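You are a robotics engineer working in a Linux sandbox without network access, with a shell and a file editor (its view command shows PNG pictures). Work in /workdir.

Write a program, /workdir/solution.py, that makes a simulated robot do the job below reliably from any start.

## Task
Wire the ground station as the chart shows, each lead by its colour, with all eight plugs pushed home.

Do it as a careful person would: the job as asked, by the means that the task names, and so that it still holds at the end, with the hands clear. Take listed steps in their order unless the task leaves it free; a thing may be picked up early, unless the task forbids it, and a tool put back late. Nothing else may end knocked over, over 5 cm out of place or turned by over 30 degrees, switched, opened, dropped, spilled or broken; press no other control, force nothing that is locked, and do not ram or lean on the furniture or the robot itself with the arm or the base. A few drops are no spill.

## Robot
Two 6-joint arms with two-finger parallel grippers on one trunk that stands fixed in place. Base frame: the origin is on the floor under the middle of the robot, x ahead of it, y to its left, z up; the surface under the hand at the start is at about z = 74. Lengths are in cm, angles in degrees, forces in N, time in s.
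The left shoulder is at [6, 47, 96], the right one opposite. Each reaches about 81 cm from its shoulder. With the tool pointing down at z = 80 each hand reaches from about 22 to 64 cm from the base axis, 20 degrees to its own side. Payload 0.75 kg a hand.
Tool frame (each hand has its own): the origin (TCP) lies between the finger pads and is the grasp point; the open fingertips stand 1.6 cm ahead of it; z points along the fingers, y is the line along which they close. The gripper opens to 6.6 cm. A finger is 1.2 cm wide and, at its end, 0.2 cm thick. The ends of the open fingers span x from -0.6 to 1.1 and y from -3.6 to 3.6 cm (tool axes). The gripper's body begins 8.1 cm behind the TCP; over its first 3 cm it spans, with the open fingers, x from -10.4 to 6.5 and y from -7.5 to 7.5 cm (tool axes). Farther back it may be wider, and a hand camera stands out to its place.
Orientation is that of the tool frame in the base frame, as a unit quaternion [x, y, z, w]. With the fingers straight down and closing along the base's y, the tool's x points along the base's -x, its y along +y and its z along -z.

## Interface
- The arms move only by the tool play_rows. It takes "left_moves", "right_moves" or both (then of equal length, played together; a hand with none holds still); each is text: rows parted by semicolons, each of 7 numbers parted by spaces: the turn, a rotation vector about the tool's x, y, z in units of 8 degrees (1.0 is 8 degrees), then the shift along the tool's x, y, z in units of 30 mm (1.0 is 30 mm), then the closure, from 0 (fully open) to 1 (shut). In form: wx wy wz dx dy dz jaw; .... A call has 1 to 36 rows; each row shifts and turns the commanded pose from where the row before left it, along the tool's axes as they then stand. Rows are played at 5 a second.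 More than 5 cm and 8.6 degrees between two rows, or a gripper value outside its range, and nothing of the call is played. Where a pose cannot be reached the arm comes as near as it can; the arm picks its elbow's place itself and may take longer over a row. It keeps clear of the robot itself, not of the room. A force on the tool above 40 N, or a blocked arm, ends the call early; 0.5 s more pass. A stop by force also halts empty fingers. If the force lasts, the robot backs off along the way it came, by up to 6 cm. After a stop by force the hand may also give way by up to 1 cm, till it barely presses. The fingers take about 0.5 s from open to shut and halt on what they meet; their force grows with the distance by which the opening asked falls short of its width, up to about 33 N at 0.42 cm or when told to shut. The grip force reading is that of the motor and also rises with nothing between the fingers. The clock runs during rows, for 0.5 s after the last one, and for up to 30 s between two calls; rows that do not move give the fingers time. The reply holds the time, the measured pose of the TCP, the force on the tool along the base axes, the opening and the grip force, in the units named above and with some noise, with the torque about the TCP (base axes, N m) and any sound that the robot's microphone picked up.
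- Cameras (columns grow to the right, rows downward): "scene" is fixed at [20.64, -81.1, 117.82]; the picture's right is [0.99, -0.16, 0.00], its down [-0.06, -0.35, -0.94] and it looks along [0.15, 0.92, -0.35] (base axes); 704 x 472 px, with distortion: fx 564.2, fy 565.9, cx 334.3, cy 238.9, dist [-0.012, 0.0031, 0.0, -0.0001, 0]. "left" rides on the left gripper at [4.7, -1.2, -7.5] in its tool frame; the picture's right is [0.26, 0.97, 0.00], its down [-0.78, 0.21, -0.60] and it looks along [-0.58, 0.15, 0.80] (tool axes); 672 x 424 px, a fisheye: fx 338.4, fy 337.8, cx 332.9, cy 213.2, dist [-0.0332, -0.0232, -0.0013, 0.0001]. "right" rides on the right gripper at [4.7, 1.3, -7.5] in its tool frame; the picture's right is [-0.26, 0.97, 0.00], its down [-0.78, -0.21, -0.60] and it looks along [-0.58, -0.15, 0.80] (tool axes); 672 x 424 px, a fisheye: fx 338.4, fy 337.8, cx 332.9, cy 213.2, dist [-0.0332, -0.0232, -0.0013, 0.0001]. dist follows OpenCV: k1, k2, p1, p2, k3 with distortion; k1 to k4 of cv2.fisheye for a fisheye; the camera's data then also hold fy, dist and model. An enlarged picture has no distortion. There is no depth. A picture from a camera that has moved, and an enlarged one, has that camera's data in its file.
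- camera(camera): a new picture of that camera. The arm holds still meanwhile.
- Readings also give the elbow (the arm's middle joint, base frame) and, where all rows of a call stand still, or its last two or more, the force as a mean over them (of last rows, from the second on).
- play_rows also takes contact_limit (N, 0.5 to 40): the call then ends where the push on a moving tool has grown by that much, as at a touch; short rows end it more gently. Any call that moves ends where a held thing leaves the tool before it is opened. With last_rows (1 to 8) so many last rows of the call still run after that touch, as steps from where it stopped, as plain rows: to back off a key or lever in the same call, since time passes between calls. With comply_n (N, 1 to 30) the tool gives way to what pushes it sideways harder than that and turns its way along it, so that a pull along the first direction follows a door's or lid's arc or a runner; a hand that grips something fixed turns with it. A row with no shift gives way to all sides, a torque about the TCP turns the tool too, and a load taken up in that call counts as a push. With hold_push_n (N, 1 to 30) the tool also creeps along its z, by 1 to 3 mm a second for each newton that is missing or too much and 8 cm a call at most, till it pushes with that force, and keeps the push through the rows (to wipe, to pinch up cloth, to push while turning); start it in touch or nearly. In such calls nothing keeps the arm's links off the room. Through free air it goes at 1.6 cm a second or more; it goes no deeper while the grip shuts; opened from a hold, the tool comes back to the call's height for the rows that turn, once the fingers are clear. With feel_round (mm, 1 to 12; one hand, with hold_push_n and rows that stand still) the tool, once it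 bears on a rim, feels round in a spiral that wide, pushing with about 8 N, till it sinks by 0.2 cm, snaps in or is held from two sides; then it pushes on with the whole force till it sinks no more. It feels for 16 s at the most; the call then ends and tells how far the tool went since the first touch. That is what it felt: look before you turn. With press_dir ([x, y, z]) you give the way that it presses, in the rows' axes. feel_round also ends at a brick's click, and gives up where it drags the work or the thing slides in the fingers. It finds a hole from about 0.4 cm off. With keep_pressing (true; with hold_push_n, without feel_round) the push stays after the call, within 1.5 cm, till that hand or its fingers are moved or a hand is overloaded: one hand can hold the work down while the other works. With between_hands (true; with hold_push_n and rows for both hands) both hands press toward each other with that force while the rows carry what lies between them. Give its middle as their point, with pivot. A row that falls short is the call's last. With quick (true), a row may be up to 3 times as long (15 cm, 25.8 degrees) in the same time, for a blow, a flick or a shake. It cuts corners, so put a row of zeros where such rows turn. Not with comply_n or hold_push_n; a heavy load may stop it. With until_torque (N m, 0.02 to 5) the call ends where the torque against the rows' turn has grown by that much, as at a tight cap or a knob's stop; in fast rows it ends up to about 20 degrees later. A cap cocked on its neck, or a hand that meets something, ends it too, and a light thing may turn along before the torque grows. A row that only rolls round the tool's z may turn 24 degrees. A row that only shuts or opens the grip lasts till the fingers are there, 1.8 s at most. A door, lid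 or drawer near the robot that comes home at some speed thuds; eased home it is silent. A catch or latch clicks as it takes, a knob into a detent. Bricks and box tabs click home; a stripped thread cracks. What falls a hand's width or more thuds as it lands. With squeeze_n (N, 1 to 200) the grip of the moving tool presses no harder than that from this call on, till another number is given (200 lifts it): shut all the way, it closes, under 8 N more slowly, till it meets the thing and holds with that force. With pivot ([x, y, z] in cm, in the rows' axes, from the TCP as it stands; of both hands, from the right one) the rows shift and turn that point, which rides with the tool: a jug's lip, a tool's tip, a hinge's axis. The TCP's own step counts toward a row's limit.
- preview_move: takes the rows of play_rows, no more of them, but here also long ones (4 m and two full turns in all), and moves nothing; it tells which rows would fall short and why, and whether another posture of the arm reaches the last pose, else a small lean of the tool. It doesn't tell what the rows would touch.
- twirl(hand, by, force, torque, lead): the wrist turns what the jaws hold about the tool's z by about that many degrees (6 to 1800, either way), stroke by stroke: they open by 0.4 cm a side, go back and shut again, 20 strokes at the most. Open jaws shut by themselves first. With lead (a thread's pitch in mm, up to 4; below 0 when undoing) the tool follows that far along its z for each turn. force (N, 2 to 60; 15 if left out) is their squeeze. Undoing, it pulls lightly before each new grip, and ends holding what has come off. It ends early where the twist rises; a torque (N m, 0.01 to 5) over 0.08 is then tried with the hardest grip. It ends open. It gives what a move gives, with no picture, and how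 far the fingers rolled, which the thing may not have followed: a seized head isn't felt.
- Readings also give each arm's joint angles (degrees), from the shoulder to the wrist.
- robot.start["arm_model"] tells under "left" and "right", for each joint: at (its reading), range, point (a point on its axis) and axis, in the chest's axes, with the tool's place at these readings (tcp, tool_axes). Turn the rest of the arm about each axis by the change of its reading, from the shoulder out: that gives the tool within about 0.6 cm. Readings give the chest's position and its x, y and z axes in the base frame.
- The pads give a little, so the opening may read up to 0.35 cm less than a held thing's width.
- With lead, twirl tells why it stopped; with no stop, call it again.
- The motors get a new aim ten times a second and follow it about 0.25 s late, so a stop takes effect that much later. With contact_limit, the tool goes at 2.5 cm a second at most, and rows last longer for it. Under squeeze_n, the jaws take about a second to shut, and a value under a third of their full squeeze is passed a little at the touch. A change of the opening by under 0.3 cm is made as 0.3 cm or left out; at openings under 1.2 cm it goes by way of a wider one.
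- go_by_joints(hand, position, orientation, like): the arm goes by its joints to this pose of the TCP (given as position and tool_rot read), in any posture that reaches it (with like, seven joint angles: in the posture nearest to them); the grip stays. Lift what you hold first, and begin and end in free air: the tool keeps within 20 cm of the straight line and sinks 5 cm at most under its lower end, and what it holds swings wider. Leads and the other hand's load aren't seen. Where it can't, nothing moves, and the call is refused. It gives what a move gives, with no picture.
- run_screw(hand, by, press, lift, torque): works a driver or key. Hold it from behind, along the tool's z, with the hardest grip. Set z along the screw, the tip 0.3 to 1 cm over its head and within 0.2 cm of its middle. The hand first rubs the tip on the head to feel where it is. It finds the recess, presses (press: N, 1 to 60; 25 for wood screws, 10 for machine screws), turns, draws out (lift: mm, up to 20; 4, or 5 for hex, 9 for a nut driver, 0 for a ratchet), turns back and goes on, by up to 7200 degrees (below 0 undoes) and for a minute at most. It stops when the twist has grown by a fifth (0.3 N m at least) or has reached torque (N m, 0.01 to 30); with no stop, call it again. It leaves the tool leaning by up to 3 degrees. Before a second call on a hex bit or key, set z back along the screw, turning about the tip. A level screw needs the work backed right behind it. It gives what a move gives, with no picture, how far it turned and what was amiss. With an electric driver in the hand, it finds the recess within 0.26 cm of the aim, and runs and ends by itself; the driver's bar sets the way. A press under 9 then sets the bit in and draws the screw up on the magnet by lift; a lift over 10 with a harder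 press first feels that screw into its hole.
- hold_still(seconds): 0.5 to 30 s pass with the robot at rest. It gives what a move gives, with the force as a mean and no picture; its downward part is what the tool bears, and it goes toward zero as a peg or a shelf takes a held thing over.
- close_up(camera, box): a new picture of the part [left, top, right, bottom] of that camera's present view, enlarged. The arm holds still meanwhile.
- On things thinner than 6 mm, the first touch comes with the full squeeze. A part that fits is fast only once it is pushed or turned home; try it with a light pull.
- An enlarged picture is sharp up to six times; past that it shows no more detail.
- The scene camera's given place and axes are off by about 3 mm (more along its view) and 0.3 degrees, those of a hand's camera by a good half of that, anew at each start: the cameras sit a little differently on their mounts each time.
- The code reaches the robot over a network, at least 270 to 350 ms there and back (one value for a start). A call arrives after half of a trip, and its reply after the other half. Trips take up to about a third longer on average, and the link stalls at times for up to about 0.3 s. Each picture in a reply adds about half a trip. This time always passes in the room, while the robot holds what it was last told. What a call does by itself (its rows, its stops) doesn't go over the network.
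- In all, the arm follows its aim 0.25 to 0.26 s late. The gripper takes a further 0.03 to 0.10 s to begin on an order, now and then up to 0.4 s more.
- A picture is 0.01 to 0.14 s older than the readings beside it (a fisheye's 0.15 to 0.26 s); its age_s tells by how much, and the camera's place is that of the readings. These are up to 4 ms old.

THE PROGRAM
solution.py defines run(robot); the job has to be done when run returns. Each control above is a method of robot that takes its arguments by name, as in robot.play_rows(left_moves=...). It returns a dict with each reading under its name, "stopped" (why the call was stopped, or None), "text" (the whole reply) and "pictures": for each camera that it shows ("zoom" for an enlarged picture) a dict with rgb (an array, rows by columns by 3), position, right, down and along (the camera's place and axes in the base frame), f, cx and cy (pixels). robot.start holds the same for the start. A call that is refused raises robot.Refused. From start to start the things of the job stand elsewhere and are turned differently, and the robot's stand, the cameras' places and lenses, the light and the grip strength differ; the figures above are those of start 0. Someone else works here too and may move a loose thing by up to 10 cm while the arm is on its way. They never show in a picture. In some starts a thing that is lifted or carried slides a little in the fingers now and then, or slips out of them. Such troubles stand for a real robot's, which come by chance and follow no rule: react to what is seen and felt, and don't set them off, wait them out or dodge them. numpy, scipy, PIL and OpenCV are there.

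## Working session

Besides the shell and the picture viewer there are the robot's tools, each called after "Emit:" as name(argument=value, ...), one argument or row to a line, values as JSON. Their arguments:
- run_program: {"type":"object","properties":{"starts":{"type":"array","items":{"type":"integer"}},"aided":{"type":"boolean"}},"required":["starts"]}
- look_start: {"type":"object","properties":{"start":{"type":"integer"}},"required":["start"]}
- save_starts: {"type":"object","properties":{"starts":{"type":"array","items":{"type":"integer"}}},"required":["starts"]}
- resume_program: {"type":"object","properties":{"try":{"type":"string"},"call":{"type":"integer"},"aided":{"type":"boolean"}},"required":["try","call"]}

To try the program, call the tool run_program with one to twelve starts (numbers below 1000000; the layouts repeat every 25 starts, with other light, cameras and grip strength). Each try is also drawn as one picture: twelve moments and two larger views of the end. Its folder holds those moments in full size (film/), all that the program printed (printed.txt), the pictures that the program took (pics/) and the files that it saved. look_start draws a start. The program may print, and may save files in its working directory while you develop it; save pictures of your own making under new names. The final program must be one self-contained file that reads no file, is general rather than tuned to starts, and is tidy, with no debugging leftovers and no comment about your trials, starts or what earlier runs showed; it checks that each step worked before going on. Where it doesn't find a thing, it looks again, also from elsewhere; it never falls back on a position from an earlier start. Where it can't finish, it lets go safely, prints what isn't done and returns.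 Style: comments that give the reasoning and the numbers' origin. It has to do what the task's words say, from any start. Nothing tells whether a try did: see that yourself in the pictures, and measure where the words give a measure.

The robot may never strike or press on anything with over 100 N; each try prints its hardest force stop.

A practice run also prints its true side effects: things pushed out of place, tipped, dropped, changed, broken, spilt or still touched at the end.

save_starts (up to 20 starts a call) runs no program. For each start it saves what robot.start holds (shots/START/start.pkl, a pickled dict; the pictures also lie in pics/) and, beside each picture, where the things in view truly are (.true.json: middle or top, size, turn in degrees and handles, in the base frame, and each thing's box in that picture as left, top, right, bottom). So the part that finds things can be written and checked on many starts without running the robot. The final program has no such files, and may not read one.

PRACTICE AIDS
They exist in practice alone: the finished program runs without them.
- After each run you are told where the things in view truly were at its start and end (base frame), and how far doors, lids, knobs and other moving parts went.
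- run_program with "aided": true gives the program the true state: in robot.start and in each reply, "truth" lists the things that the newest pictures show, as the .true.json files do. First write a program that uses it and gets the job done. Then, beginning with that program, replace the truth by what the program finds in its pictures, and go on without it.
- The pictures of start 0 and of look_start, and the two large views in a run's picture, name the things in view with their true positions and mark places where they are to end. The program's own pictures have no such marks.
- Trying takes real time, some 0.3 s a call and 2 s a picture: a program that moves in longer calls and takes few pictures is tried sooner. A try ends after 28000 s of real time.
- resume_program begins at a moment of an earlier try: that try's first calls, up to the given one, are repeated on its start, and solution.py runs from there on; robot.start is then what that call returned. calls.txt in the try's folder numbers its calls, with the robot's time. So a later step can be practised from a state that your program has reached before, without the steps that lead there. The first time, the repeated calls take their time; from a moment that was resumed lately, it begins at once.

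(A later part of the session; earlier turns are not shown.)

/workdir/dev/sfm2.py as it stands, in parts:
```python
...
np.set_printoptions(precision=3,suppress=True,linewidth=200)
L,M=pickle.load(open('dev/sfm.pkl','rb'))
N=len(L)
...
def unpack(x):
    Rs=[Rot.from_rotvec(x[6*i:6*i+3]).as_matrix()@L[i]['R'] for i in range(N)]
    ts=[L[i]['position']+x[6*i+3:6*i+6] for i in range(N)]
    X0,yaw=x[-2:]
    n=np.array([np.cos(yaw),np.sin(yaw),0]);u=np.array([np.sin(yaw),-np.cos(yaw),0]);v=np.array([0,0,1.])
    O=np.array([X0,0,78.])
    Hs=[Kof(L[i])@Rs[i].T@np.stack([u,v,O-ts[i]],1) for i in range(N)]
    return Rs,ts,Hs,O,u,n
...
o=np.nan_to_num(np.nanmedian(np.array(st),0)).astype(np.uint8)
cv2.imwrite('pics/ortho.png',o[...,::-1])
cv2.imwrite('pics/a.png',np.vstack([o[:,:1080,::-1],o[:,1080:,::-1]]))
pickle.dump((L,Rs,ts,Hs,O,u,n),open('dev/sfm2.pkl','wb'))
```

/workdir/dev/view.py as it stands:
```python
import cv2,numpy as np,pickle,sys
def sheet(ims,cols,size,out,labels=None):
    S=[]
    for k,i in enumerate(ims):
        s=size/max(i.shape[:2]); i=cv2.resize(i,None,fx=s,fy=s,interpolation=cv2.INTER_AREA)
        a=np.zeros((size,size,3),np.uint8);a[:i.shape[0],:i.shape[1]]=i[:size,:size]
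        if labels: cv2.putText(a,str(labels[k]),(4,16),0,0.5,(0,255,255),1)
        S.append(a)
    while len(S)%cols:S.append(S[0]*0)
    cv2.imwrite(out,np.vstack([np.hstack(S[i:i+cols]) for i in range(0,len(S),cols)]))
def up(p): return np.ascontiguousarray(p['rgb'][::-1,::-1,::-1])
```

View /workdir/pics/a.png

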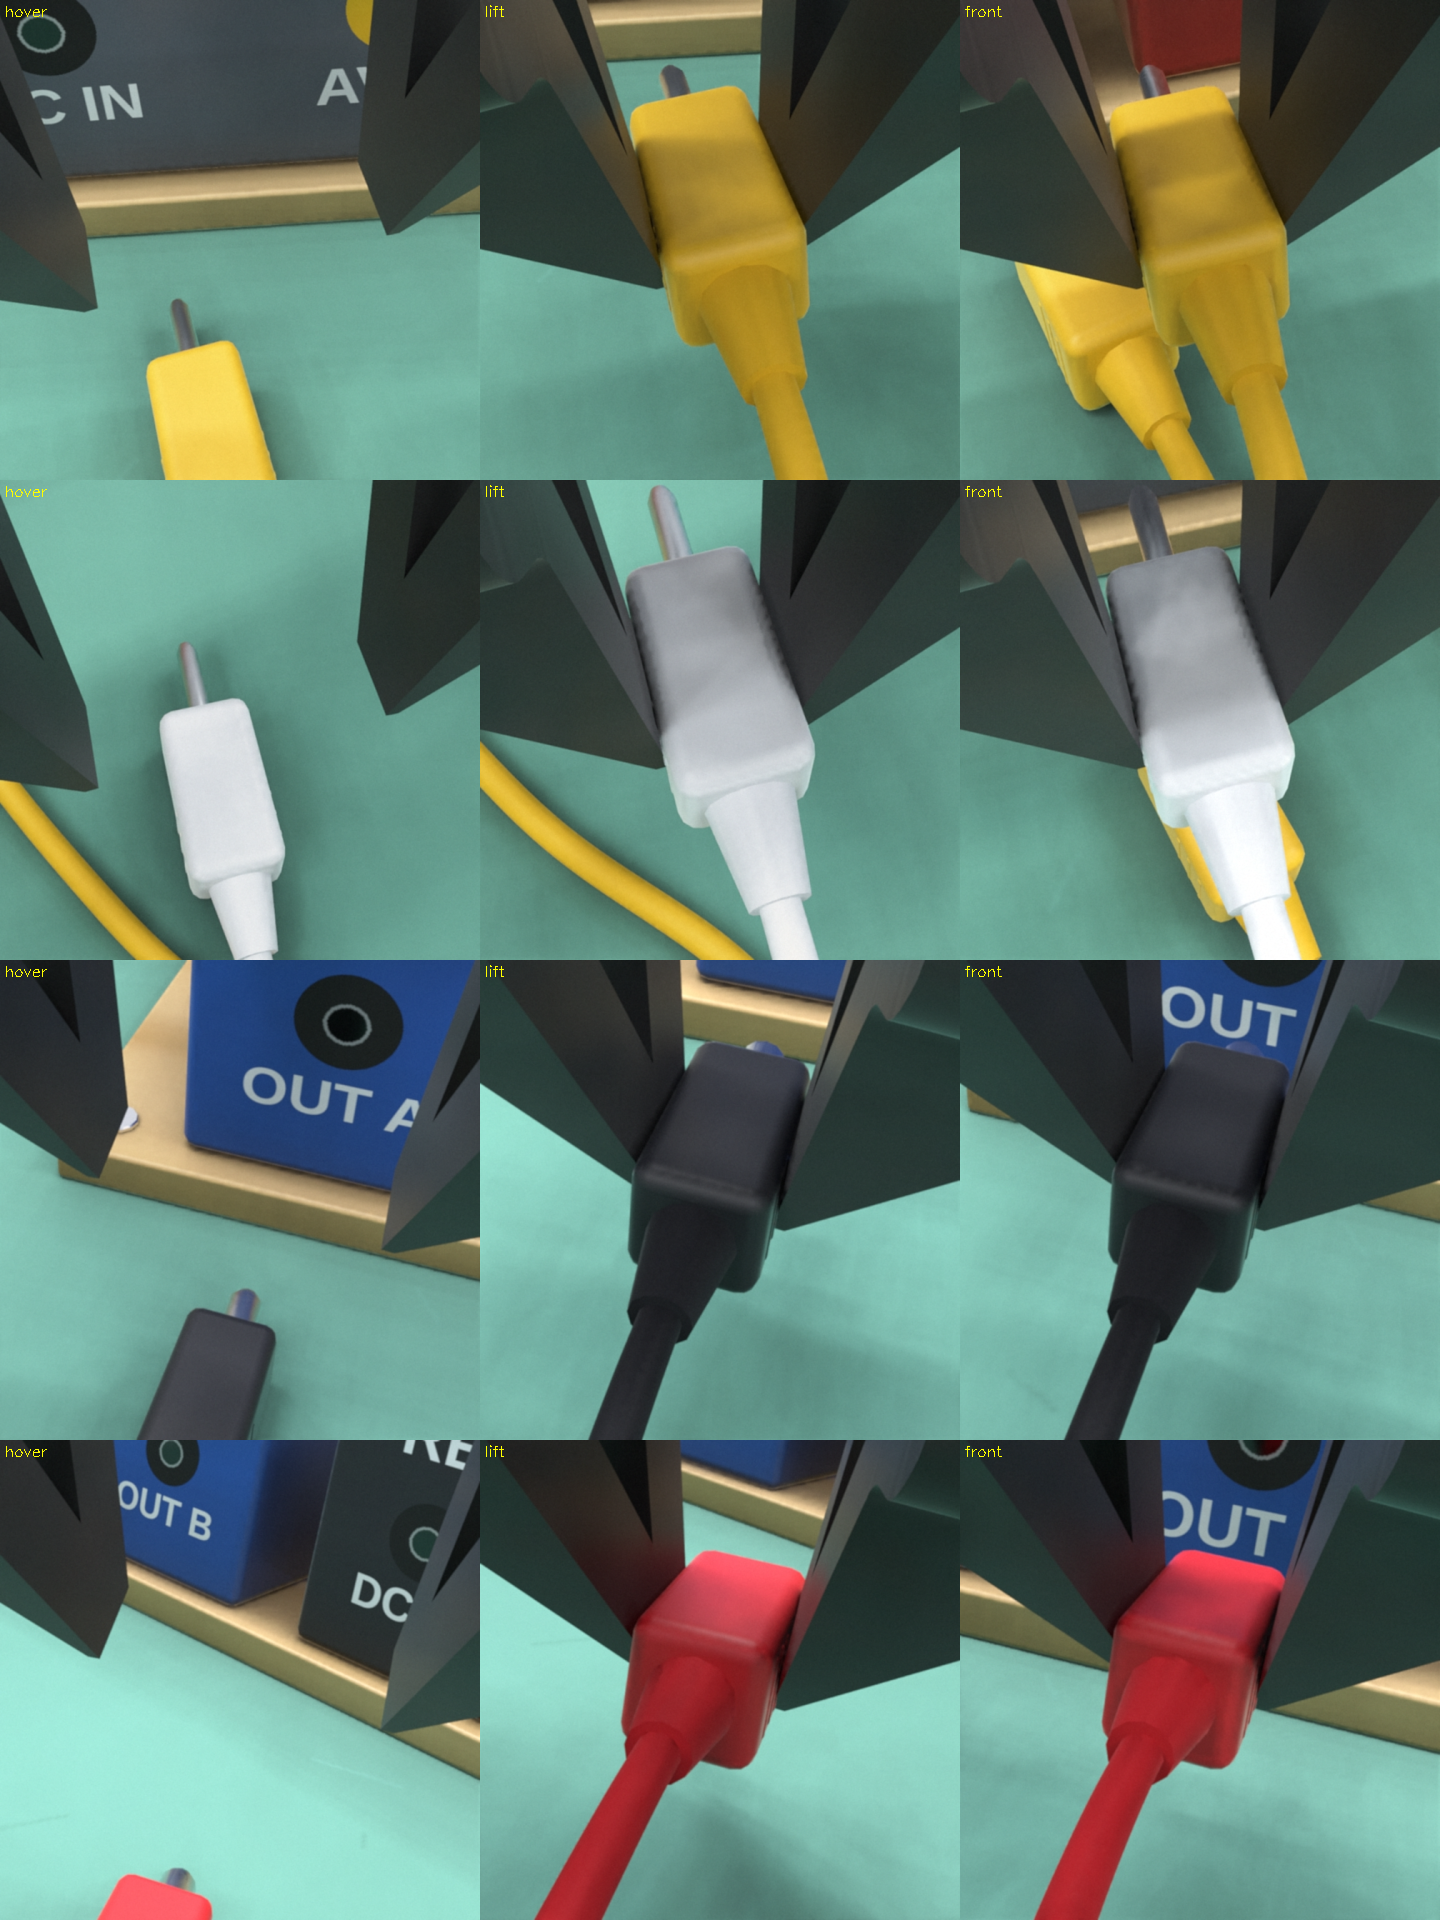

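View /workdir/pics/b.png

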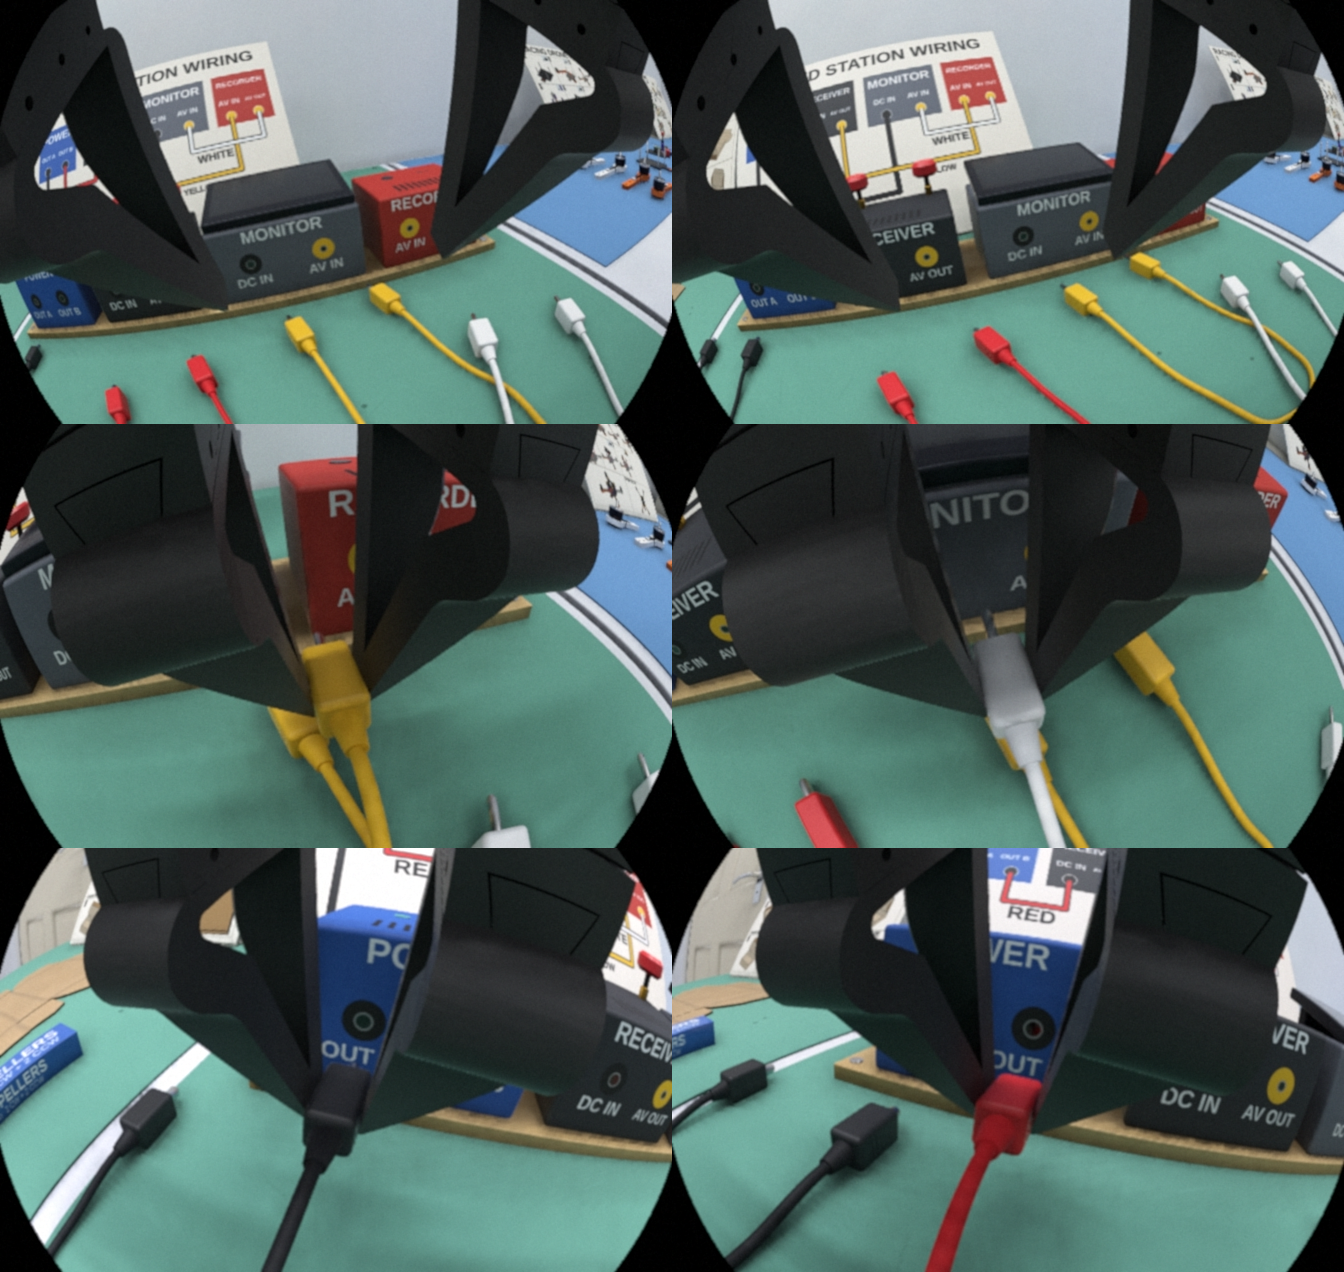

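```bash
cd /workdir; cat > dev/sfm3.py <<'E'
import cv2,numpy as np,pickle
from scipy.spatial.transform import Rotation as Rot
from scipy.optimize import least_squares
from scipy.ndimage import map_coordinates, gaussian_filter1d
np.set_printoptions(precision=3,suppress=True,linewidth=200)
L,Rs,ts,Hs,O,u,n=pickle.load(open('dev/sfm2.pkl','rb'))
_,M=pickle.load(open('dev/sfm.pkl','rb'))
def Kof(p): return np.array([[p['f'],0,p['cx']],[0,p['f'],p['cy']],[0,0,1]])
def ap(H,q):
    w=q@H[:,:2].T+H[:,2]; return w[:,:2]/w[:,2:]
# ring centres in the first orthophoto
C0=np.array([[286,173],[475,173],[767,173],[957,173],[1080+185,183],[1080+428,186],[1080+735,191],[1080+930,194]])/40*[1,-1]+[-24,5]
YEL=[0,0,0,1,0,1,1,1]
ang=np.radians(np.arange(0,360,7.5));D=np.stack([np.cos(ang),np.sin(ang)],1)
def edges(p,H,c,r0,kind,reach):
    rr=r0+np.linspace(-reach,reach,81)
    q=(c+D[:,None]*rr[None,:,None]).reshape(-1,2); px=ap(H,q)
    if px.min()<0 or px.max()>671: return None
    im=p['rgb'].astype(np.float32)
    v=np.stack([map_coordinates(im[...,k],px.T[::-1],order=1) for k in range(3)],-1).reshape(len(D),81,3)
    if kind=='y': g=-gaussian_filter1d(v[...,1],2,axis=1,order=1)
    elif kind=='k': g=gaussian_filter1d(v[...,2],2,axis=1,order=1)
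    else: g=-gaussian_filter1d(v.mean(-1),3,axis=1,order=2)
    k=np.clip(g.argmax(1),1,79);i=np.arange(len(D))
    a,b,cc=g[i,k-1],g[i,k],g[i,k+1]; s=k+0.5*(a-cc)/(a-2*b+cc-1e-9)
    r=r0-reach+s*2*reach/80
    q=c+D*r[:,None]
    # circle fit
    f=least_squares(lambda x:np.linalg.norm(q-x[:2],axis=1)-x[2],[*c,r0],loss='cauchy',f_scale=0.01)
    ok=np.abs(f.fun)<0.025
    if ok.mean()<0.85 or abs(f.x[2]-r0)>0.06: return None
    return ap(H,q[ok]),f.x
obs=[]
for i,(p,H) in enumerate(zip(L,Hs)):
    for k in range(8):
        for kind,r0 in ([('y',0.92)] if YEL[k] else [('k',0.9),('r',0.385)]):
            if k==2 and kind=='k': continue
            e=edges(p,H,C0[k],r0,kind,0.2 if kind!='r' else 0.15)
            if e: obs.append((i,k,kind,e[0])); print(i,k,kind,e[1],end='; ')
print()
N=len(L)
M2=[]
for i,j,a,b in M:
    e=np.linalg.norm(ap(Hs[j]@np.linalg.inv(Hs[i]),a)-b,axis=1)
    if (e<1.5).sum()>10: M2.append((i,j,a[e<1.5],b[e<1.5]))
v=np.array([0,0,1.])
def unpack(x):
    R=[Rot.from_rotvec(x[6*i:6*i+3]).as_matrix()@L[i]['R'] for i in range(N)]
    t=[L[i]['position']+x[6*i+3:6*i+6] for i in range(N)]
    X0,yaw=x[6*N:6*N+2]
    n=np.array([np.cos(yaw),np.sin(yaw),0]);u=np.array([np.sin(yaw),-np.cos(yaw),0])
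    O=np.array([X0,0,78.])
    return R,t,[Kof(L[i])@R[i].T@np.stack([u,v,O-t[i]],1) for i in range(N)],O,u,n
def res(x):
    R,t,H,O,u,n=unpack(x);Hi=[np.linalg.inv(h) for h in H]
    U=x[6*N+2:6*N+10];h=x[6*N+10];rad=dict(zip('ykr',x[6*N+11:]))
    r=[(ap(H[j]@Hi[i],a)-b).ravel()/0.5 for i,j,a,b in M2]
    r+=[(np.linalg.norm(ap(Hi[i],e)-[U[k],h],axis=1)-rad[kind])/0.006 for i,k,kind,e in obs]
    y=x[:6*N].reshape(N,6)
    r.append((y[:,:3]/np.radians(4)).ravel()); r.append((y[:,3:]/0.5).ravel())
    return np.concatenate(r)
x=np.concatenate([np.concatenate([[*Rot.from_matrix(Rs[i]@L[i]['R'].T).as_rotvec(),*(ts[i]-L[i]['position'])] for i in range(N)]),[O[0],0],C0[:,0],[0.65,0.9,0.9,0.385]])
s=least_squares(res,x,loss='soft_l1',max_nfev=40,x_scale='jac');x=s.x
print(np.sqrt(np.mean(s.fun**2)),x[6*N:],np.diff(x[6*N+2:6*N+10]))
Rs,ts,Hs,O,u,n=unpack(x)
for i in range(N): print(i,np.degrees(x[6*i:6*i+3]),x[6*i+3:6*i+6])
S=40
A=np.array([[1/S,0,-24],[0,-1/S,5],[0,0,1]])
st=[]
for p,H in zip(L,Hs):
    im=cv2.warpPerspective(p['rgb'].astype(np.float32),H@A,(54*S,11*S),flags=cv2.INTER_LINEAR|cv2.WARP_INVERSE_MAP,borderValue=(np.nan,)*3)
    m=np.ones(p['rgb'].shape[:2],np.float32);m[:,:90]=np.nan;m[:,-110:]=np.nan
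    m=cv2.warpPerspective(m,H@A,(54*S,11*S),flags=cv2.INTER_LINEAR|cv2.WARP_INVERSE_MAP,borderValue=(np.nan,)*3)
    st.append(im*m[...,None])
o=np.nan_to_num(np.nanmedian(np.array(st),0)).astype(np.uint8)
cv2.imwrite('pics/ortho.png',o[...,::-1])
cv2.imwrite('pics/a.png',np.vstack([o[:,:1080,::-1],o[:,1080:,::-1]]))
pickle.dump((L,Rs,ts,Hs,O,u,n,x[6*N:]),open('dev/sfm3.pkl','wb'))
E
time python3 dev/sfm3.py 2>&1 | grep -v Warn
```

```text
  o=np.nan_to_num(np.nanmedian(np.array(st),0)).astype(np.uint8)
0 7 y [26.228  0.182  0.921]; 1 6 y [21.366  0.246  0.923]; 1 7 y [26.227  0.184  0.922]; 2 5 y [13.689  0.349  0.919]; 3 4 k [7.62  0.427 0.911]; 3 4 r [7.611 0.412 0.363]; 3 5 y [13.688  0.35   0.919]; 4 4 k [7.61  0.425 0.907]; 4 4 r [7.615 0.408 0.362]; 5 2 r [-4.848  0.667  0.355]; 5 3 y [-0.094  0.687  0.901]; 6 2 r [-4.828  0.675  0.355]; 6 3 y [-0.094  0.689  0.901]; 7 6 y [21.366  0.246  0.922]; 8 0 k [-16.85    0.71    0.882]; 8 0 r [-16.846   0.69    0.356]; 9 0 k [-16.846   0.71    0.883]; 9 0 r [-16.858   0.687   0.356]; 10 0 k [-16.85    0.709   0.88 ]; 10 0 r [-16.872   0.682   0.352]; 10 1 k [-12.123   0.705   0.884]; 10 1 r [-12.129   0.68    0.355]; 11 1 k [-12.125   0.705   0.886]; 11 1 r [-12.137   0.687   0.355]; 11 2 r [-4.827  0.677  0.356]; 12 1 k [-12.123   0.703   0.881]; 12 1 r [-12.155   0.68    0.352]; 12 2 r [-4.84   0.676  0.355]; 12 3 y [-0.097  0.684  0.905]; 13 2 r [-4.846  0.666  0.354]; 13 3 y [-0.099  0.684  0.905]; 14 4 k [7.619 0.431 0.905]; 14 4 r [7.604 0.405 0.365]; 14 5 y [13.689  0.353  0.922]; 14 6 y [21.365  0.251  0.927]; 15 5 y [13.688  0.349  0.92 ]; 15 6 y [21.366  0.248  0.924]; 16 4 k [7.616 0.429 0.91 ]; 16 4 r [7.617 0.41  0.362]; 17 6 y [21.367  0.245  0.923]; 17 7 y [26.226  0.182  0.92 ]; 18 0 k [-16.852   0.707   0.878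]; 18 0 r [-16.871   0.67    0.351]; 18 1 k [-12.124   0.703   0.881]; 18 1 r [-12.131   0.673   0.354]; 19 0 k [-16.849   0.708   0.882]; 19 0 r [-16.868   0.683   0.354]; 19 1 k [-12.123   0.705   0.887]; 19 1 r [-12.124   0.682   0.355]; 20 1 k [-12.126   0.703   0.885]; 20 1 r [-12.145   0.68    0.356]; 20 2 r [-4.829  0.674  0.356]; 
0.750710548271106 [35.965  0.004 -7.446 -6.933 -6.141 -5.627 13.99  14.632 15.444 15.958  7.69   0.098  0.096  0.038] [ 0.513  0.791  0.514 19.617  0.642  0.812  0.514]
0 [-1.235  0.652 -1.194] [0.918 7.994 0.893]
1 [-1.123  1.177 -1.013] [-0.575  5.254 -0.372]
2 [-1.042  1.321 -0.909] [ 1.142  2.107 -1.342]
3 [-0.996  1.501 -0.901] [-0.885 -4.919  1.008]
4 [-1.006  1.446 -0.671] [ 1.023 -8.205 -0.267]
5 [-0.928  1.828 -0.438] [-0.681  7.266 -1.524]
6 [-0.976  2.074 -0.383] [0.699 0.4   1.137]
7 [-0.881  1.706 -0.671] [-2.679  3.906  1.852]
8 [ 0.219 -1.261  0.579] [  2.498 -13.474   0.628]
9 [ 0.301 -1.761  0.802] [ 0.833 -7.97  -0.432]
10 [ 0.262 -2.495  1.147] [ 2.204 -2.391 -1.7  ]
11 [ 0.283 -1.976  1.178] [ 1.266 -0.073  0.981]
12 [ 0.166 -2.581  1.656] [ 2.524  5.428 -0.266]
13 [ 0.363 -3.082  2.652] [ 0.082 11.085 -1.651]
14 [-0.736  2.077 -0.259] [ 4.495 -1.745 -6.59 ]
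15 [-1.1    1.251 -1.004] [ 2.037 -2.033 -0.164]
16 [-0.946  1.62  -0.741] [ 0.022 -8.74   0.056]
17 [-1.126  1.094 -1.023] [0.226 3.387 0.612]
18 [ 0.953 -1.972  1.571] [ 4.491 -3.981 -6.773]
19 [ 0.262 -1.773  0.92 ] [ 0.191 -5.497 -0.185]
20 [ 0.307 -2.166  1.388] [0.036 1.248 0.036]
real	0m16.988s
user	0m23.208s
sys	0m1.382s
```

View /workdir/pics/a.png

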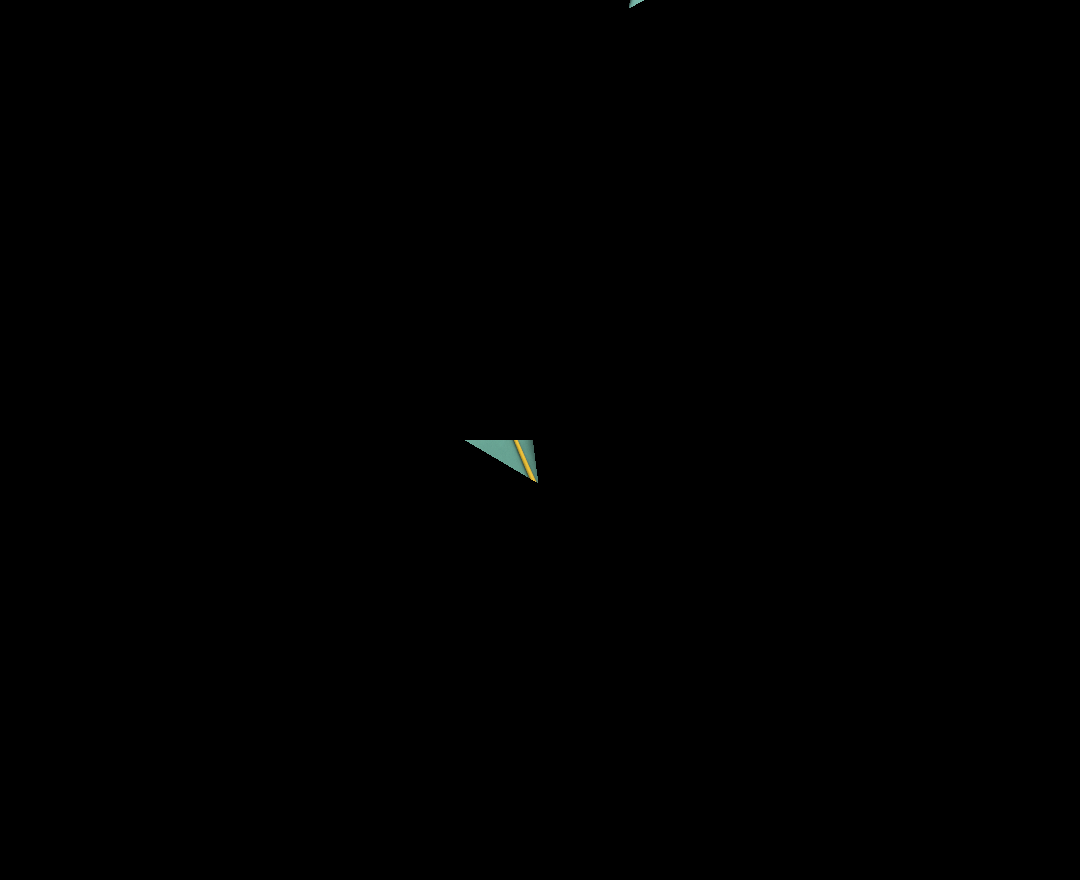

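```bash
cd /workdir; python3 - <<'E'
s=open('dev/sfm3.py').read()
s=s.replace("obs=[]\n","""
far=[p for p in pickle.load(open('runs/005_start0/log.pkl','rb')) if p['tag']=='far' and 'model' not in p]
for g in (far[:3],far[3:]):
    # stitch tiles onto one pinhole picture
    f0=2000.;big=np.zeros((1100,2000,3),np.uint8);K=np.array([[f0,0,1000],[0,f0,550],[0,0,1]])
    for p in g:
        w=cv2.warpPerspective(p['rgb'],K@np.linalg.inv(Kof(p)),(2000,1100));m=cv2.warpPerspective(np.ones((672,672),np.float32),K@np.linalg.inv(Kof(p)),(2000,1100))>0.999
        big[m]=w[m]
    p=dict(g[1],rgb=big,f=f0,cx=1000,cy=550);p['R']=np.array([p['right'],p['down'],p['along']]).T
    # pose from yellow + dark rings by search
    R0=Rot.from_rotvec(np.radians([-0.4,1.3,-1.2])).as_matrix()@p['R'];t0=p['position'].copy()
    H=K@R0.T@np.stack([u,[0,0,1],O-t0],1)
    hsv=cv2.cvtColor(big,cv2.COLOR_RGB2HSV);m=((hsv[...,0]>18)&(hsv[...,0]<35)&(hsv[...,1]>150)&(hsv[...,2]>90)).astype(np.uint8)
    nn,lab,stt,cen=cv2.connectedComponentsWithStats(m)
    q=ap(np.linalg.inv(H),cen[stt[:,4]>4000])
    pr=[(k,j) for k in range(8) if YEL[k] for j in range(len(q)) if np.linalg.norm(q[j]-C0[k])<1.5]
    px=cen[stt[:,4]>4000][[j for k,j in pr]];cc=C0[[k for k,j in pr]]
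    def Hx(x): return K@(Rot.from_rotvec(x[:3]).as_matrix()@R0).T@np.stack([u,[0,0,1],O-t0-x[3:]],1)
    x=least_squares(lambda x:np.concatenate([(ap(Hx(x),cc)-px).ravel(),x[:3]*50,x[3:]*2]),np.zeros(6)).x
    print('far',pr,x)
    L.append(p);Rs.append(Rot.from_rotvec(x[:3]).as_matrix()@R0);ts.append(t0+x[3:]);Hs.append(Hx(x))
obs=[]
""")
s=s.replace("if px.min()<0 or px.max()>671: return None","if px.min()<0 or px[:,0].max()>p['rgb'].shape[1]-1 or px[:,1].max()>p['rgb'].shape[0]-1: return None")
s=s.replace("r+=[(np.linalg.norm(ap(Hi[i],e)-[U[k],h],axis=1)-rad[kind])/0.006 for i,k,kind,e in obs]",
"dx=x[6*N+14];Hr=[np.linalg.inv(Kof(L[i])@R[i].T@np.stack([u,v,O+dx*n-t[i]],1)) for i in range(N)]\n    r+=[(np.linalg.norm(ap((Hr if kind=='r' else Hi)[i],e)-[U[k],h],axis=1)-rad[kind])/rad['y']/0.006 for i,k,kind,e in obs]")
s=s.replace("[0.65,0.9,0.9,0.385]","[0.65,0.9,0.9,0.36,0]").replace("('r',0.385)","('r',0.36)").replace("; print(i,k,kind,e[1],end='; ')","; print(i,k,kind,end='; ')")
s=s.replace("for p,H in zip(L,Hs):\n    im=","for p,H in zip(L[:-2],Hs):\n    im=")
open('dev/sfm3.py','w').write(s)
E
time python3 dev/sfm3.py 2>&1 | grep -v -i Warn
```

```text
far [(5, 1), (6, 2)] [ 0.003 -0.008 -0.005  0.095 -0.089  0.154]
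far [(3, 1), (5, 2)] [ 0.008 -0.009 -0.008  0.61  -0.271 -0.045]
0 7 y; 1 6 y; 1 7 y; 2 5 y; 3 4 k; 3 4 r; 3 5 y; 4 4 k; 4 4 r; 5 2 r; 5 3 y; 6 2 r; 6 3 y; 7 6 y; 8 0 k; 8 0 r; 9 0 k; 9 0 r; 10 0 k; 10 0 r; 10 1 k; 10 1 r; 11 1 k; 11 1 r; 11 2 r; 12 1 k; 12 1 r; 12 2 r; 12 3 y; 13 2 r; 13 3 y; 14 4 k; 14 4 r; 14 5 y; 14 6 y; 15 5 y; 15 6 y; 16 4 k; 16 4 r; 17 6 y; 17 7 y; 18 0 k; 18 0 r; 18 1 k; 18 1 r; 19 0 k; 19 0 r; 19 1 k; 19 1 r; 20 1 k; 20 1 r; 20 2 r; 21 4 k; 21 4 r; 21 5 y; 21 6 y; 22 3 y; 22 4 k; 22 4 r; 22 5 y; 
0.7741006533734219 [ 49.914  -0.013 -16.908 -12.116  -4.74    0.026   7.978  13.961  21.524  26.309   0.497   0.908   0.896   0.358  -0.042] [4.792 7.376 4.766 7.952 5.983 7.563 4.785]
0 [-1.273  0.708 -2.239] [ 0.144  0.041 -0.027]
1 [-1.144  1.241 -2.023] [ 0.101  0.004 -0.007]
2 [-1.048  1.357 -1.788] [0.174 0.028 0.019]
3 [-1.016  1.47  -1.845] [ 0.106 -0.076  0.103]
4 [-1.024  1.479 -1.67 ] [ 0.172 -0.034  0.134]
5 [-0.885  2.064 -1.273] [ 0.358 -0.095  0.159]
6 [-0.857  2.23  -1.008] [ 0.22  -0.26   0.268]
7 [-0.879  1.792 -1.612] [-0.022  0.027  0.013]
8 [ 0.475 -1.262  0.055] [-0.216 -0.023 -0.136]
9 [ 0.568 -1.704  0.356] [-0.203 -0.043 -0.125]
10 [ 0.438 -2.248  0.481] [-0.159  0.039 -0.089]
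11 [ 0.398 -1.689  0.577] [-0.366 -0.002 -0.14 ]
12 [ 0.244 -2.283  0.966] [-0.333  0.076 -0.13 ]
13 [ 0.343 -2.865  1.773] [-0.41   0.198 -0.18 ]
14 [-0.723  2.085 -1.14 ] [-0.044  0.049  0.101]
15 [-1.109  1.256 -1.887] [ 0.169 -0.015  0.094]
16 [-0.967  1.634 -1.686] [ 0.161 -0.06   0.146]
17 [-1.143  1.173 -2.035] [ 0.111 -0.     0.021]
18 [ 1.173 -1.854  0.864] [-0.235  0.209 -0.215]
19 [ 0.479 -1.579  0.342] [-0.264 -0.012 -0.133]
20 [ 0.416 -1.912  0.693] [-0.37   0.009 -0.155]
21 [-1.266  1.3   -2.144] [0.427 0.099 0.263]
22 [-1.236  1.661 -2.129] [0.438 0.078 0.35 ]
real	0m15.237s
user	0m20.417s
sys	0m1.332s
```

View /workdir/pics/a.png

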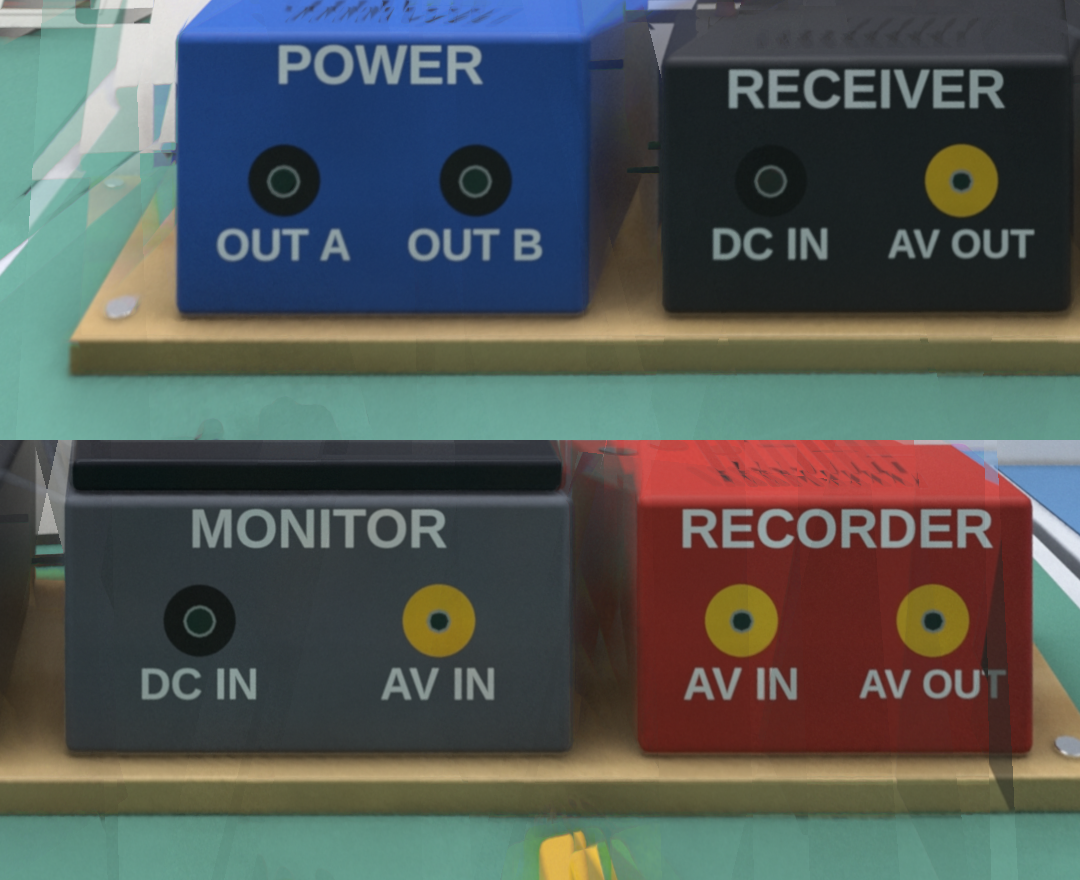

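```bash
cd /workdir; cat > dev/wire.py <<'E'
import sys;sys.path.insert(0,'dev')
from view import *
L,Rs,ts,Hs,O,u,n,par=pickle.load(open('dev/sfm3.pkl','rb'))
sc=43.4/43.217; ZS=4.5
Rst=np.stack([n,-u,[0,0,1]],1); o=O+u*(-16.908+26.309)/2+np.array([0,0,0.497-ZS/sc])
Ts=[]
for R,t in zip(Rs,ts):
    T=np.eye(4);T[:3,:3]=Rst.T@R;T[:3,3]=Rst.T@(t-o)*sc;Ts.append(T)
pickle.dump((L,Ts),open('dev/calviews.pkl','wb'))
print(o)
def proj(p,T,P):
    q=(P-T[:3,3])@T[:3,:3]; return q[:,:2]/q[:,2:]*p['f']+[p['cx'],p['cy']]
def box(x0,x1,y0,y1,z0,z1):
    c=np.array([[x,y,z] for x in(x0,x1) for y in(y0,y1) for z in(z0,z1)])
    return [(c[i],c[j]) for i in range(8) for j in range(i) if bin(i^j).count('1')==1]
E=box(0,8,14.04,24.38,1.2,8.2)+box(0,8,1.94,12.18,1.2,7.6)+box(0,8,-12.65,0.08,1.2,7.7)+box(0,8,-24.2,-14.3,1.2,7.6)+box(-1,9,-26,26,0,1.2)
E+=box(5,7,3,11,7.6,11)
ims=[]
for i in (0,2,5,6,8,10):
    im=L[i]['rgb'][...,::-1].copy()
    for a,b in E:
        q=proj(L[i],Ts[i],np.linspace(a,b,40)); cv2.polylines(im,[(q*16).astype(np.int32)],False,(255,0,255),1,cv2.LINE_AA,4)
    ims.append(np.ascontiguousarray(im[::-1,::-1]))
sheet(ims,3,672,'pics/a.png')
E
python3 dev/wire.py
```

```text
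[49.85560392 -4.70013155 74.01597465]
```

View /workdir/pics/a.png

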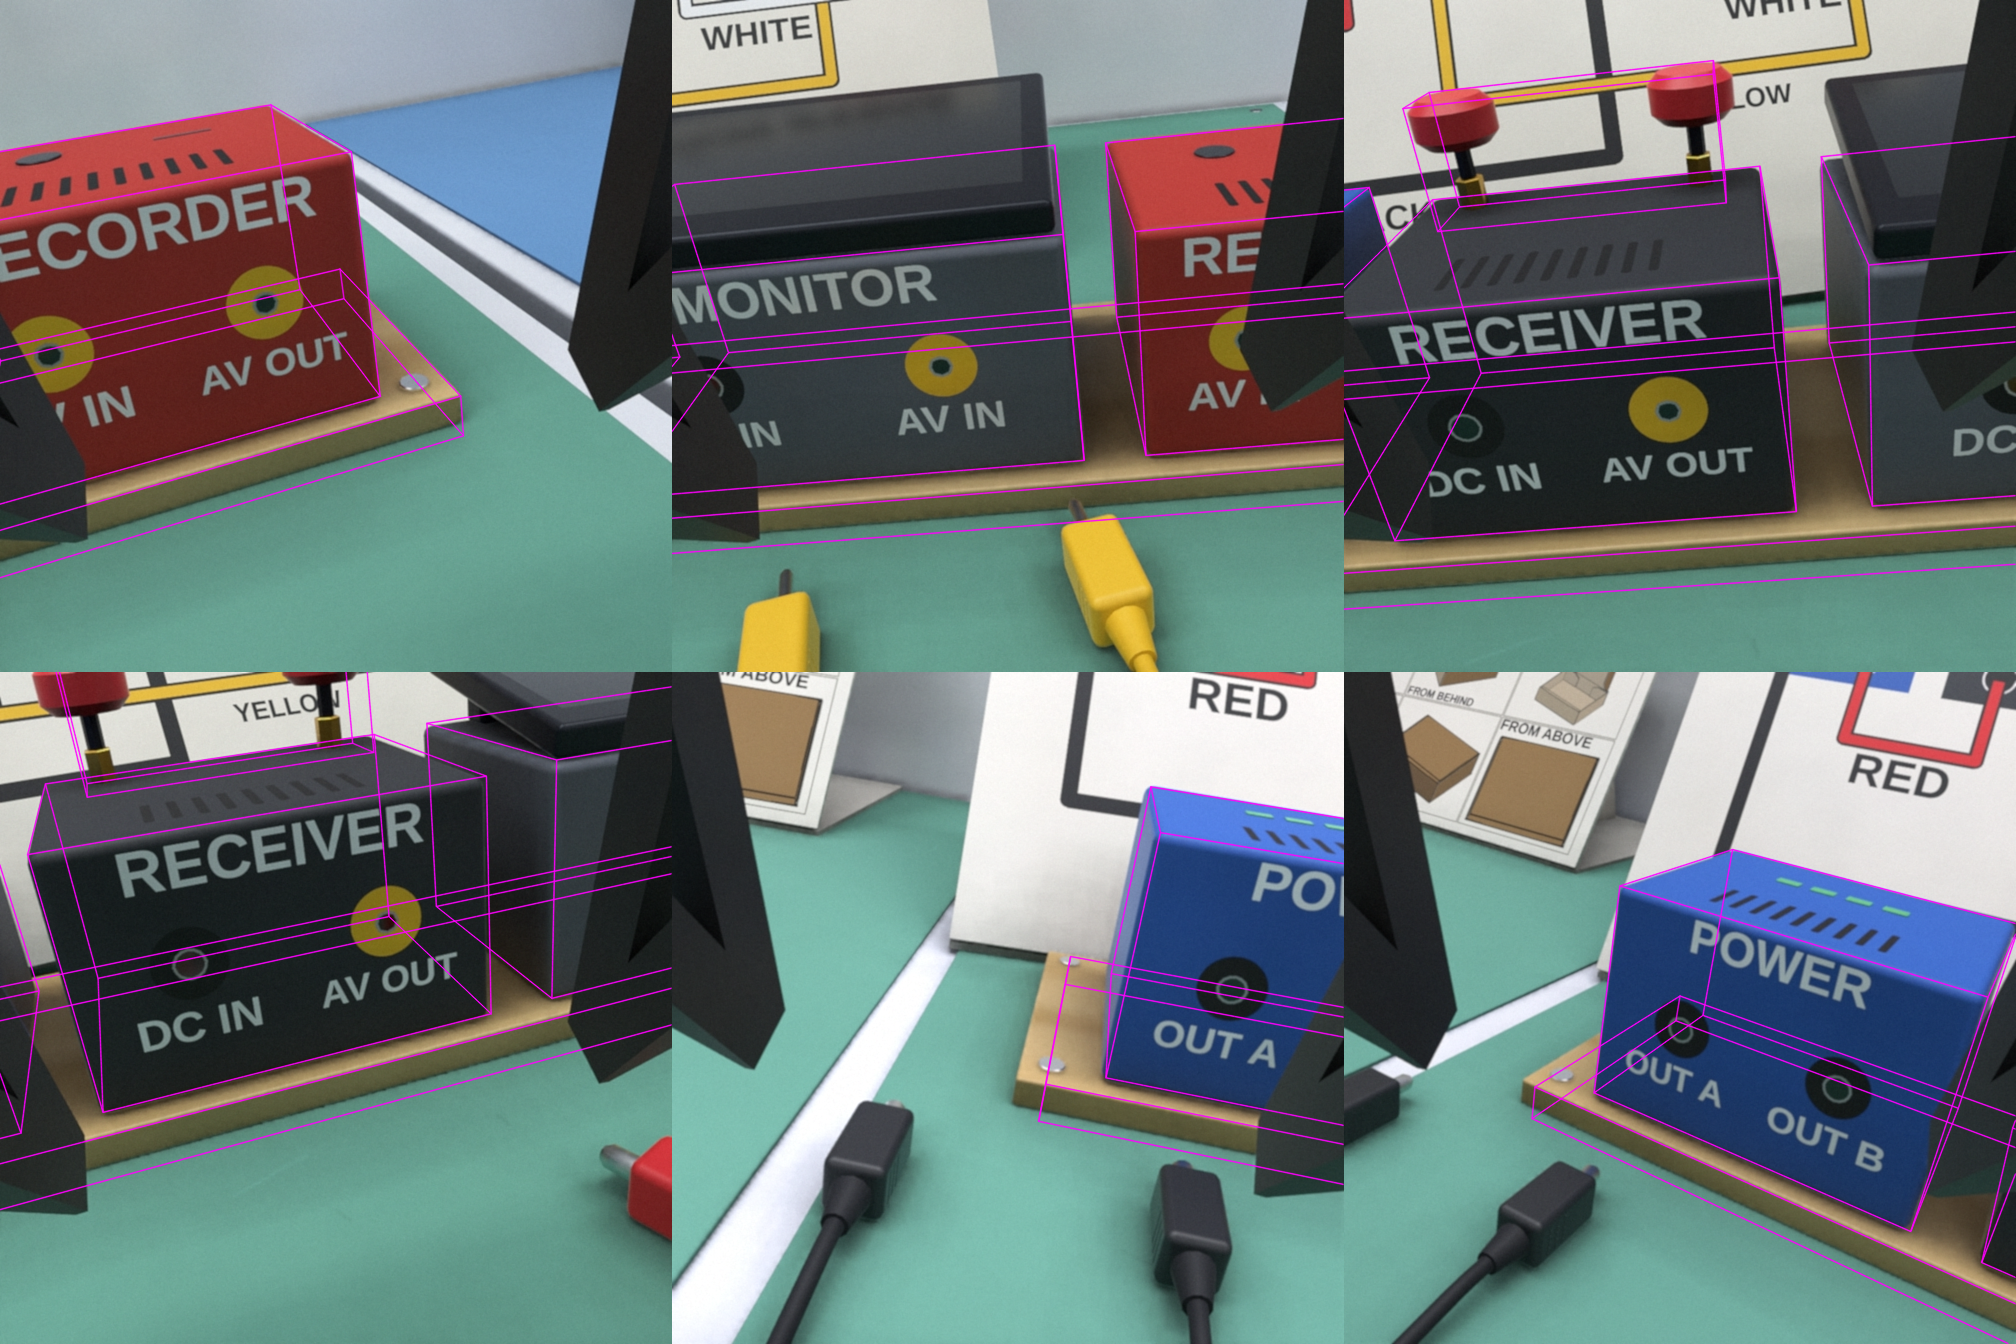

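```bash
cd /workdir; cat > dev/kin.py <<'E'
import numpy as np,pickle
from scipy.spatial.transform import Rotation as Rot
np.set_printoptions(precision=1,suppress=True,linewidth=200)
def fk(m,q):
    R=np.eye(3);t=np.zeros(3);ax=[];pt=[]
    for a,p,q0,qi in zip(m['axis'],m['point'],m['at'],q):
        a=np.array(a);p=np.array(p)
        ax.append(R@a);pt.append(R@p+t)
        Q=Rot.from_rotvec(a*np.radians(qi-q0)).as_matrix()
        t=t+R@(p-Q@p);R=R@Q
    P=R@m['tcp']+t;A=R@np.array(m['tool_axes']).T
    J=np.array([[*np.cross(a,P-p),*a] for a,p in zip(ax,pt)]).T
    return P+[0,0,96],A,J
def ik(m,p,R,q=None):
    q=np.array(m['at'] if q is None else q,float)
    for _ in range(100):
        P,A,J=fk(m,q)
        e=np.concatenate([p-P,20*Rot.from_matrix(R@A.T).as_rotvec()]);J=J.copy();J[3:]*=20
        d=np.degrees(J.T@np.linalg.solve(J@J.T+np.eye(6)*1,e))
        q+=d*min(1,10/max(1e-9,np.abs(d).max()));q=np.clip(q,*np.array(m['range']).T)
        if np.linalg.norm(e)<0.01:break
    return q,np.linalg.norm(e)
def orient(yaw,tilt):
    return (Rot.from_euler('z',yaw,degrees=True)*Rot.from_euler('y',180-tilt,degrees=True)).as_matrix()
if __name__=='__main__':
    s=pickle.load(open('/workdir/shots/0/start.pkl','rb'));m=s['arm_model']['right']
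    for p,yaw,tilt in [([34,-15,96],0,35),([34,-30,96],0,35),([40,-15,98],0,-15),([47,-40,79],0,20),([47,-25,79],0,20),([47,-10,79],0,20),([47,0,79],0,20),([47,8,79],0,20),([55,0,79],0,20),([55,8,79],0,20),([36,-40,75.5],0,20),([36,-40,75.5],30,20),([36,-30,75.5],30,20),([36,-30,75.5],-40,20),([30,-30,75.5],0,20),([30,-20,75.5],0,20),([40,10,75.5],0,20),([40,10,75.5],-40,20),([40,-10,75.5],-90,20),([40,-10,75.5],90,20),([40,-10,75.5],180,20)]:
        q,e=ik(m,np.array(p,float),orient(yaw,tilt))
        J=fk(m,q)[2]
        Ji=np.linalg.pinv(J)
        print(p,yaw,tilt,q,round(e,2),'deg/cm push',np.round(np.degrees(Ji[:,0]),2).tolist())
E
python3 dev/kin.py
```

```text
[34, -15, 96] 0 35 [ 62.6   5.8   0.  109.7 -39.   53.9  83.3] 0.01 deg/cm push [-1.41, 0.79, 0.0, -1.05, 0.24, -0.6, -1.43]
[34, -30, 96] 0 35 [ 45.8 -16.4   0.  134.4 -37.5  42.4  69.5] 0.0 deg/cm push [-1.73, 1.38, 0.0, -1.24, 0.42, -1.04, -1.67]
[40, -15, 98] 0 -15 [39.3 31.2  0.  61.3  9.6 99.2 39.8] 0.01 deg/cm push [-0.72, 1.89, 0.0, -3.19, -0.11, 1.4, -0.5]
[47, -40, 79] 0 20 [ 11.6  21.8   0.  120.8 -12.7  18.2  23. ] 0.01 deg/cm push [-0.33, 1.18, 0.0, -2.27, 1.06, 1.01, -1.39]
[47, -25, 79] 0 20 [ 32.8  29.1   0.  106.9 -22.4  29.   51. ] 0.0 deg/cm push [-0.76, 1.1, -0.0, -2.15, 1.06, 0.76, -1.83]
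[47, -10, 79] 0 20 [ 47.3  43.4   0.   78.6 -20.4  46.   60. ] 0.0 deg/cm push [-0.84, 1.17, 0.0, -2.31, 0.58, 0.83, -1.48]
[47, 0, 79] 0 20 [ 54.   60.9   0.   43.9 -17.8  64.3  60.2] 0.0 deg/cm push [-0.8, 1.98, 0.0, -3.96, 0.44, 1.65, -1.49]
[47, 8, 79] 0 20 [ 58.1  70.    0.    9.5 -16.7  77.8  58.8] 7.49 deg/cm push [-0.82, -31.2, -0.0, 63.18, -1.67, -30.85, 8.64]
[55, 0, 79] 0 20 [ 48.1  68.3   0.   18.  -15.1  72.9  50.2] 10.95 deg/cm push [-0.71, 10.6, -0.0, -21.26, 1.11, 10.1, -3.62]
[55, 8, 79] 0 20 [ 52.4  70.    0.    3.5 -15.4  74.2  52.6] 14.89 deg/cm push [-0.77, -8.09, -0.0, 16.58, -0.22, -8.39, 1.61]
[36, -40, 75.5] 0 20 [ 16.8  17.7   0.  144.  -98.6   5.7 114.4] 0.01 deg/cm push [-0.68, 0.77, -0.0, -1.97, 10.89, -0.39, -11.59]
[36, -40, 75.5] 30 20 [   8.5   17.8    0.   143.7   91.4    7.2 -111.8] 0.01 deg/cm push [-0.34, 0.8, -0.0, -2.04, -10.2, 0.08, 9.95]
[36, -30, 75.5] 30 20 [ 29.5  20.6   0.  136.8   3.6   2.6  -4.2] 0.01 deg/cm push [-1.02, 0.77, -0.0, -1.85, 6.08, 1.1, -7.03]
[36, -30, 75.5] -40 20 [ 40.8  25.4   0.  125.8 -39.7  31.8 115.4] 0.0 deg/cm push [-1.14, 0.75, -0.0, -1.7, 0.66, 0.38, -1.95]
[30, -30, 75.5] 0 20 [ 44.7  17.7   0.  144.1 -75.2  14.4 117.6] 0.0 deg/cm push [-1.67, 0.57, 0.0, -1.46, 2.31, -0.27, -4.02]
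[30, -20, 75.5] 0 20 [ 57.5  24.7   0.  127.4 -45.9  23.6  99.3] 0.01 deg/cm push [-1.51, 0.53, -0.0, -1.2, 0.89, -0.04, -2.43]
[40, 10, 75.5] 0 20 [ 64.5  70.    0.   18.1 -18.4  75.3  67.4] 14.52 deg/cm push [-0.86, 6.74, 0.0, -13.53, 0.8, 6.18, -3.05]
[40, 10, 75.5] -40 20 [ 64.9  66.5   0.   14.4 -19.   86.3 105.2] 16.58 deg/cm push [-0.87, 14.35, -0.0, -28.82, 0.5, 13.41, -5.54]
[40, -10, 75.5] -90 20 [ 52.2  57.1   0.   58.6 -12.2  80.5 145.9] 0.0 deg/cm push [-0.82, 1.41, 0.0, -2.89, -0.18, 1.29, -1.05]
[40, -10, 75.5] 90 20 [ 41.6  40.1   0.   93.9  26.2  35.3 -68.5] 0.0 deg/cm push [-0.84, 1.02, 0.0, -2.14, -0.52, 1.27, -0.08]
[40, -10, 75.5] 180 20 [  42.2   56.3    0.    60.3   13.5   78.8 -142.3] 0.0 deg/cm push [-0.7, 1.64, -0.0, -3.37, -0.27, 1.83, -0.21]
```

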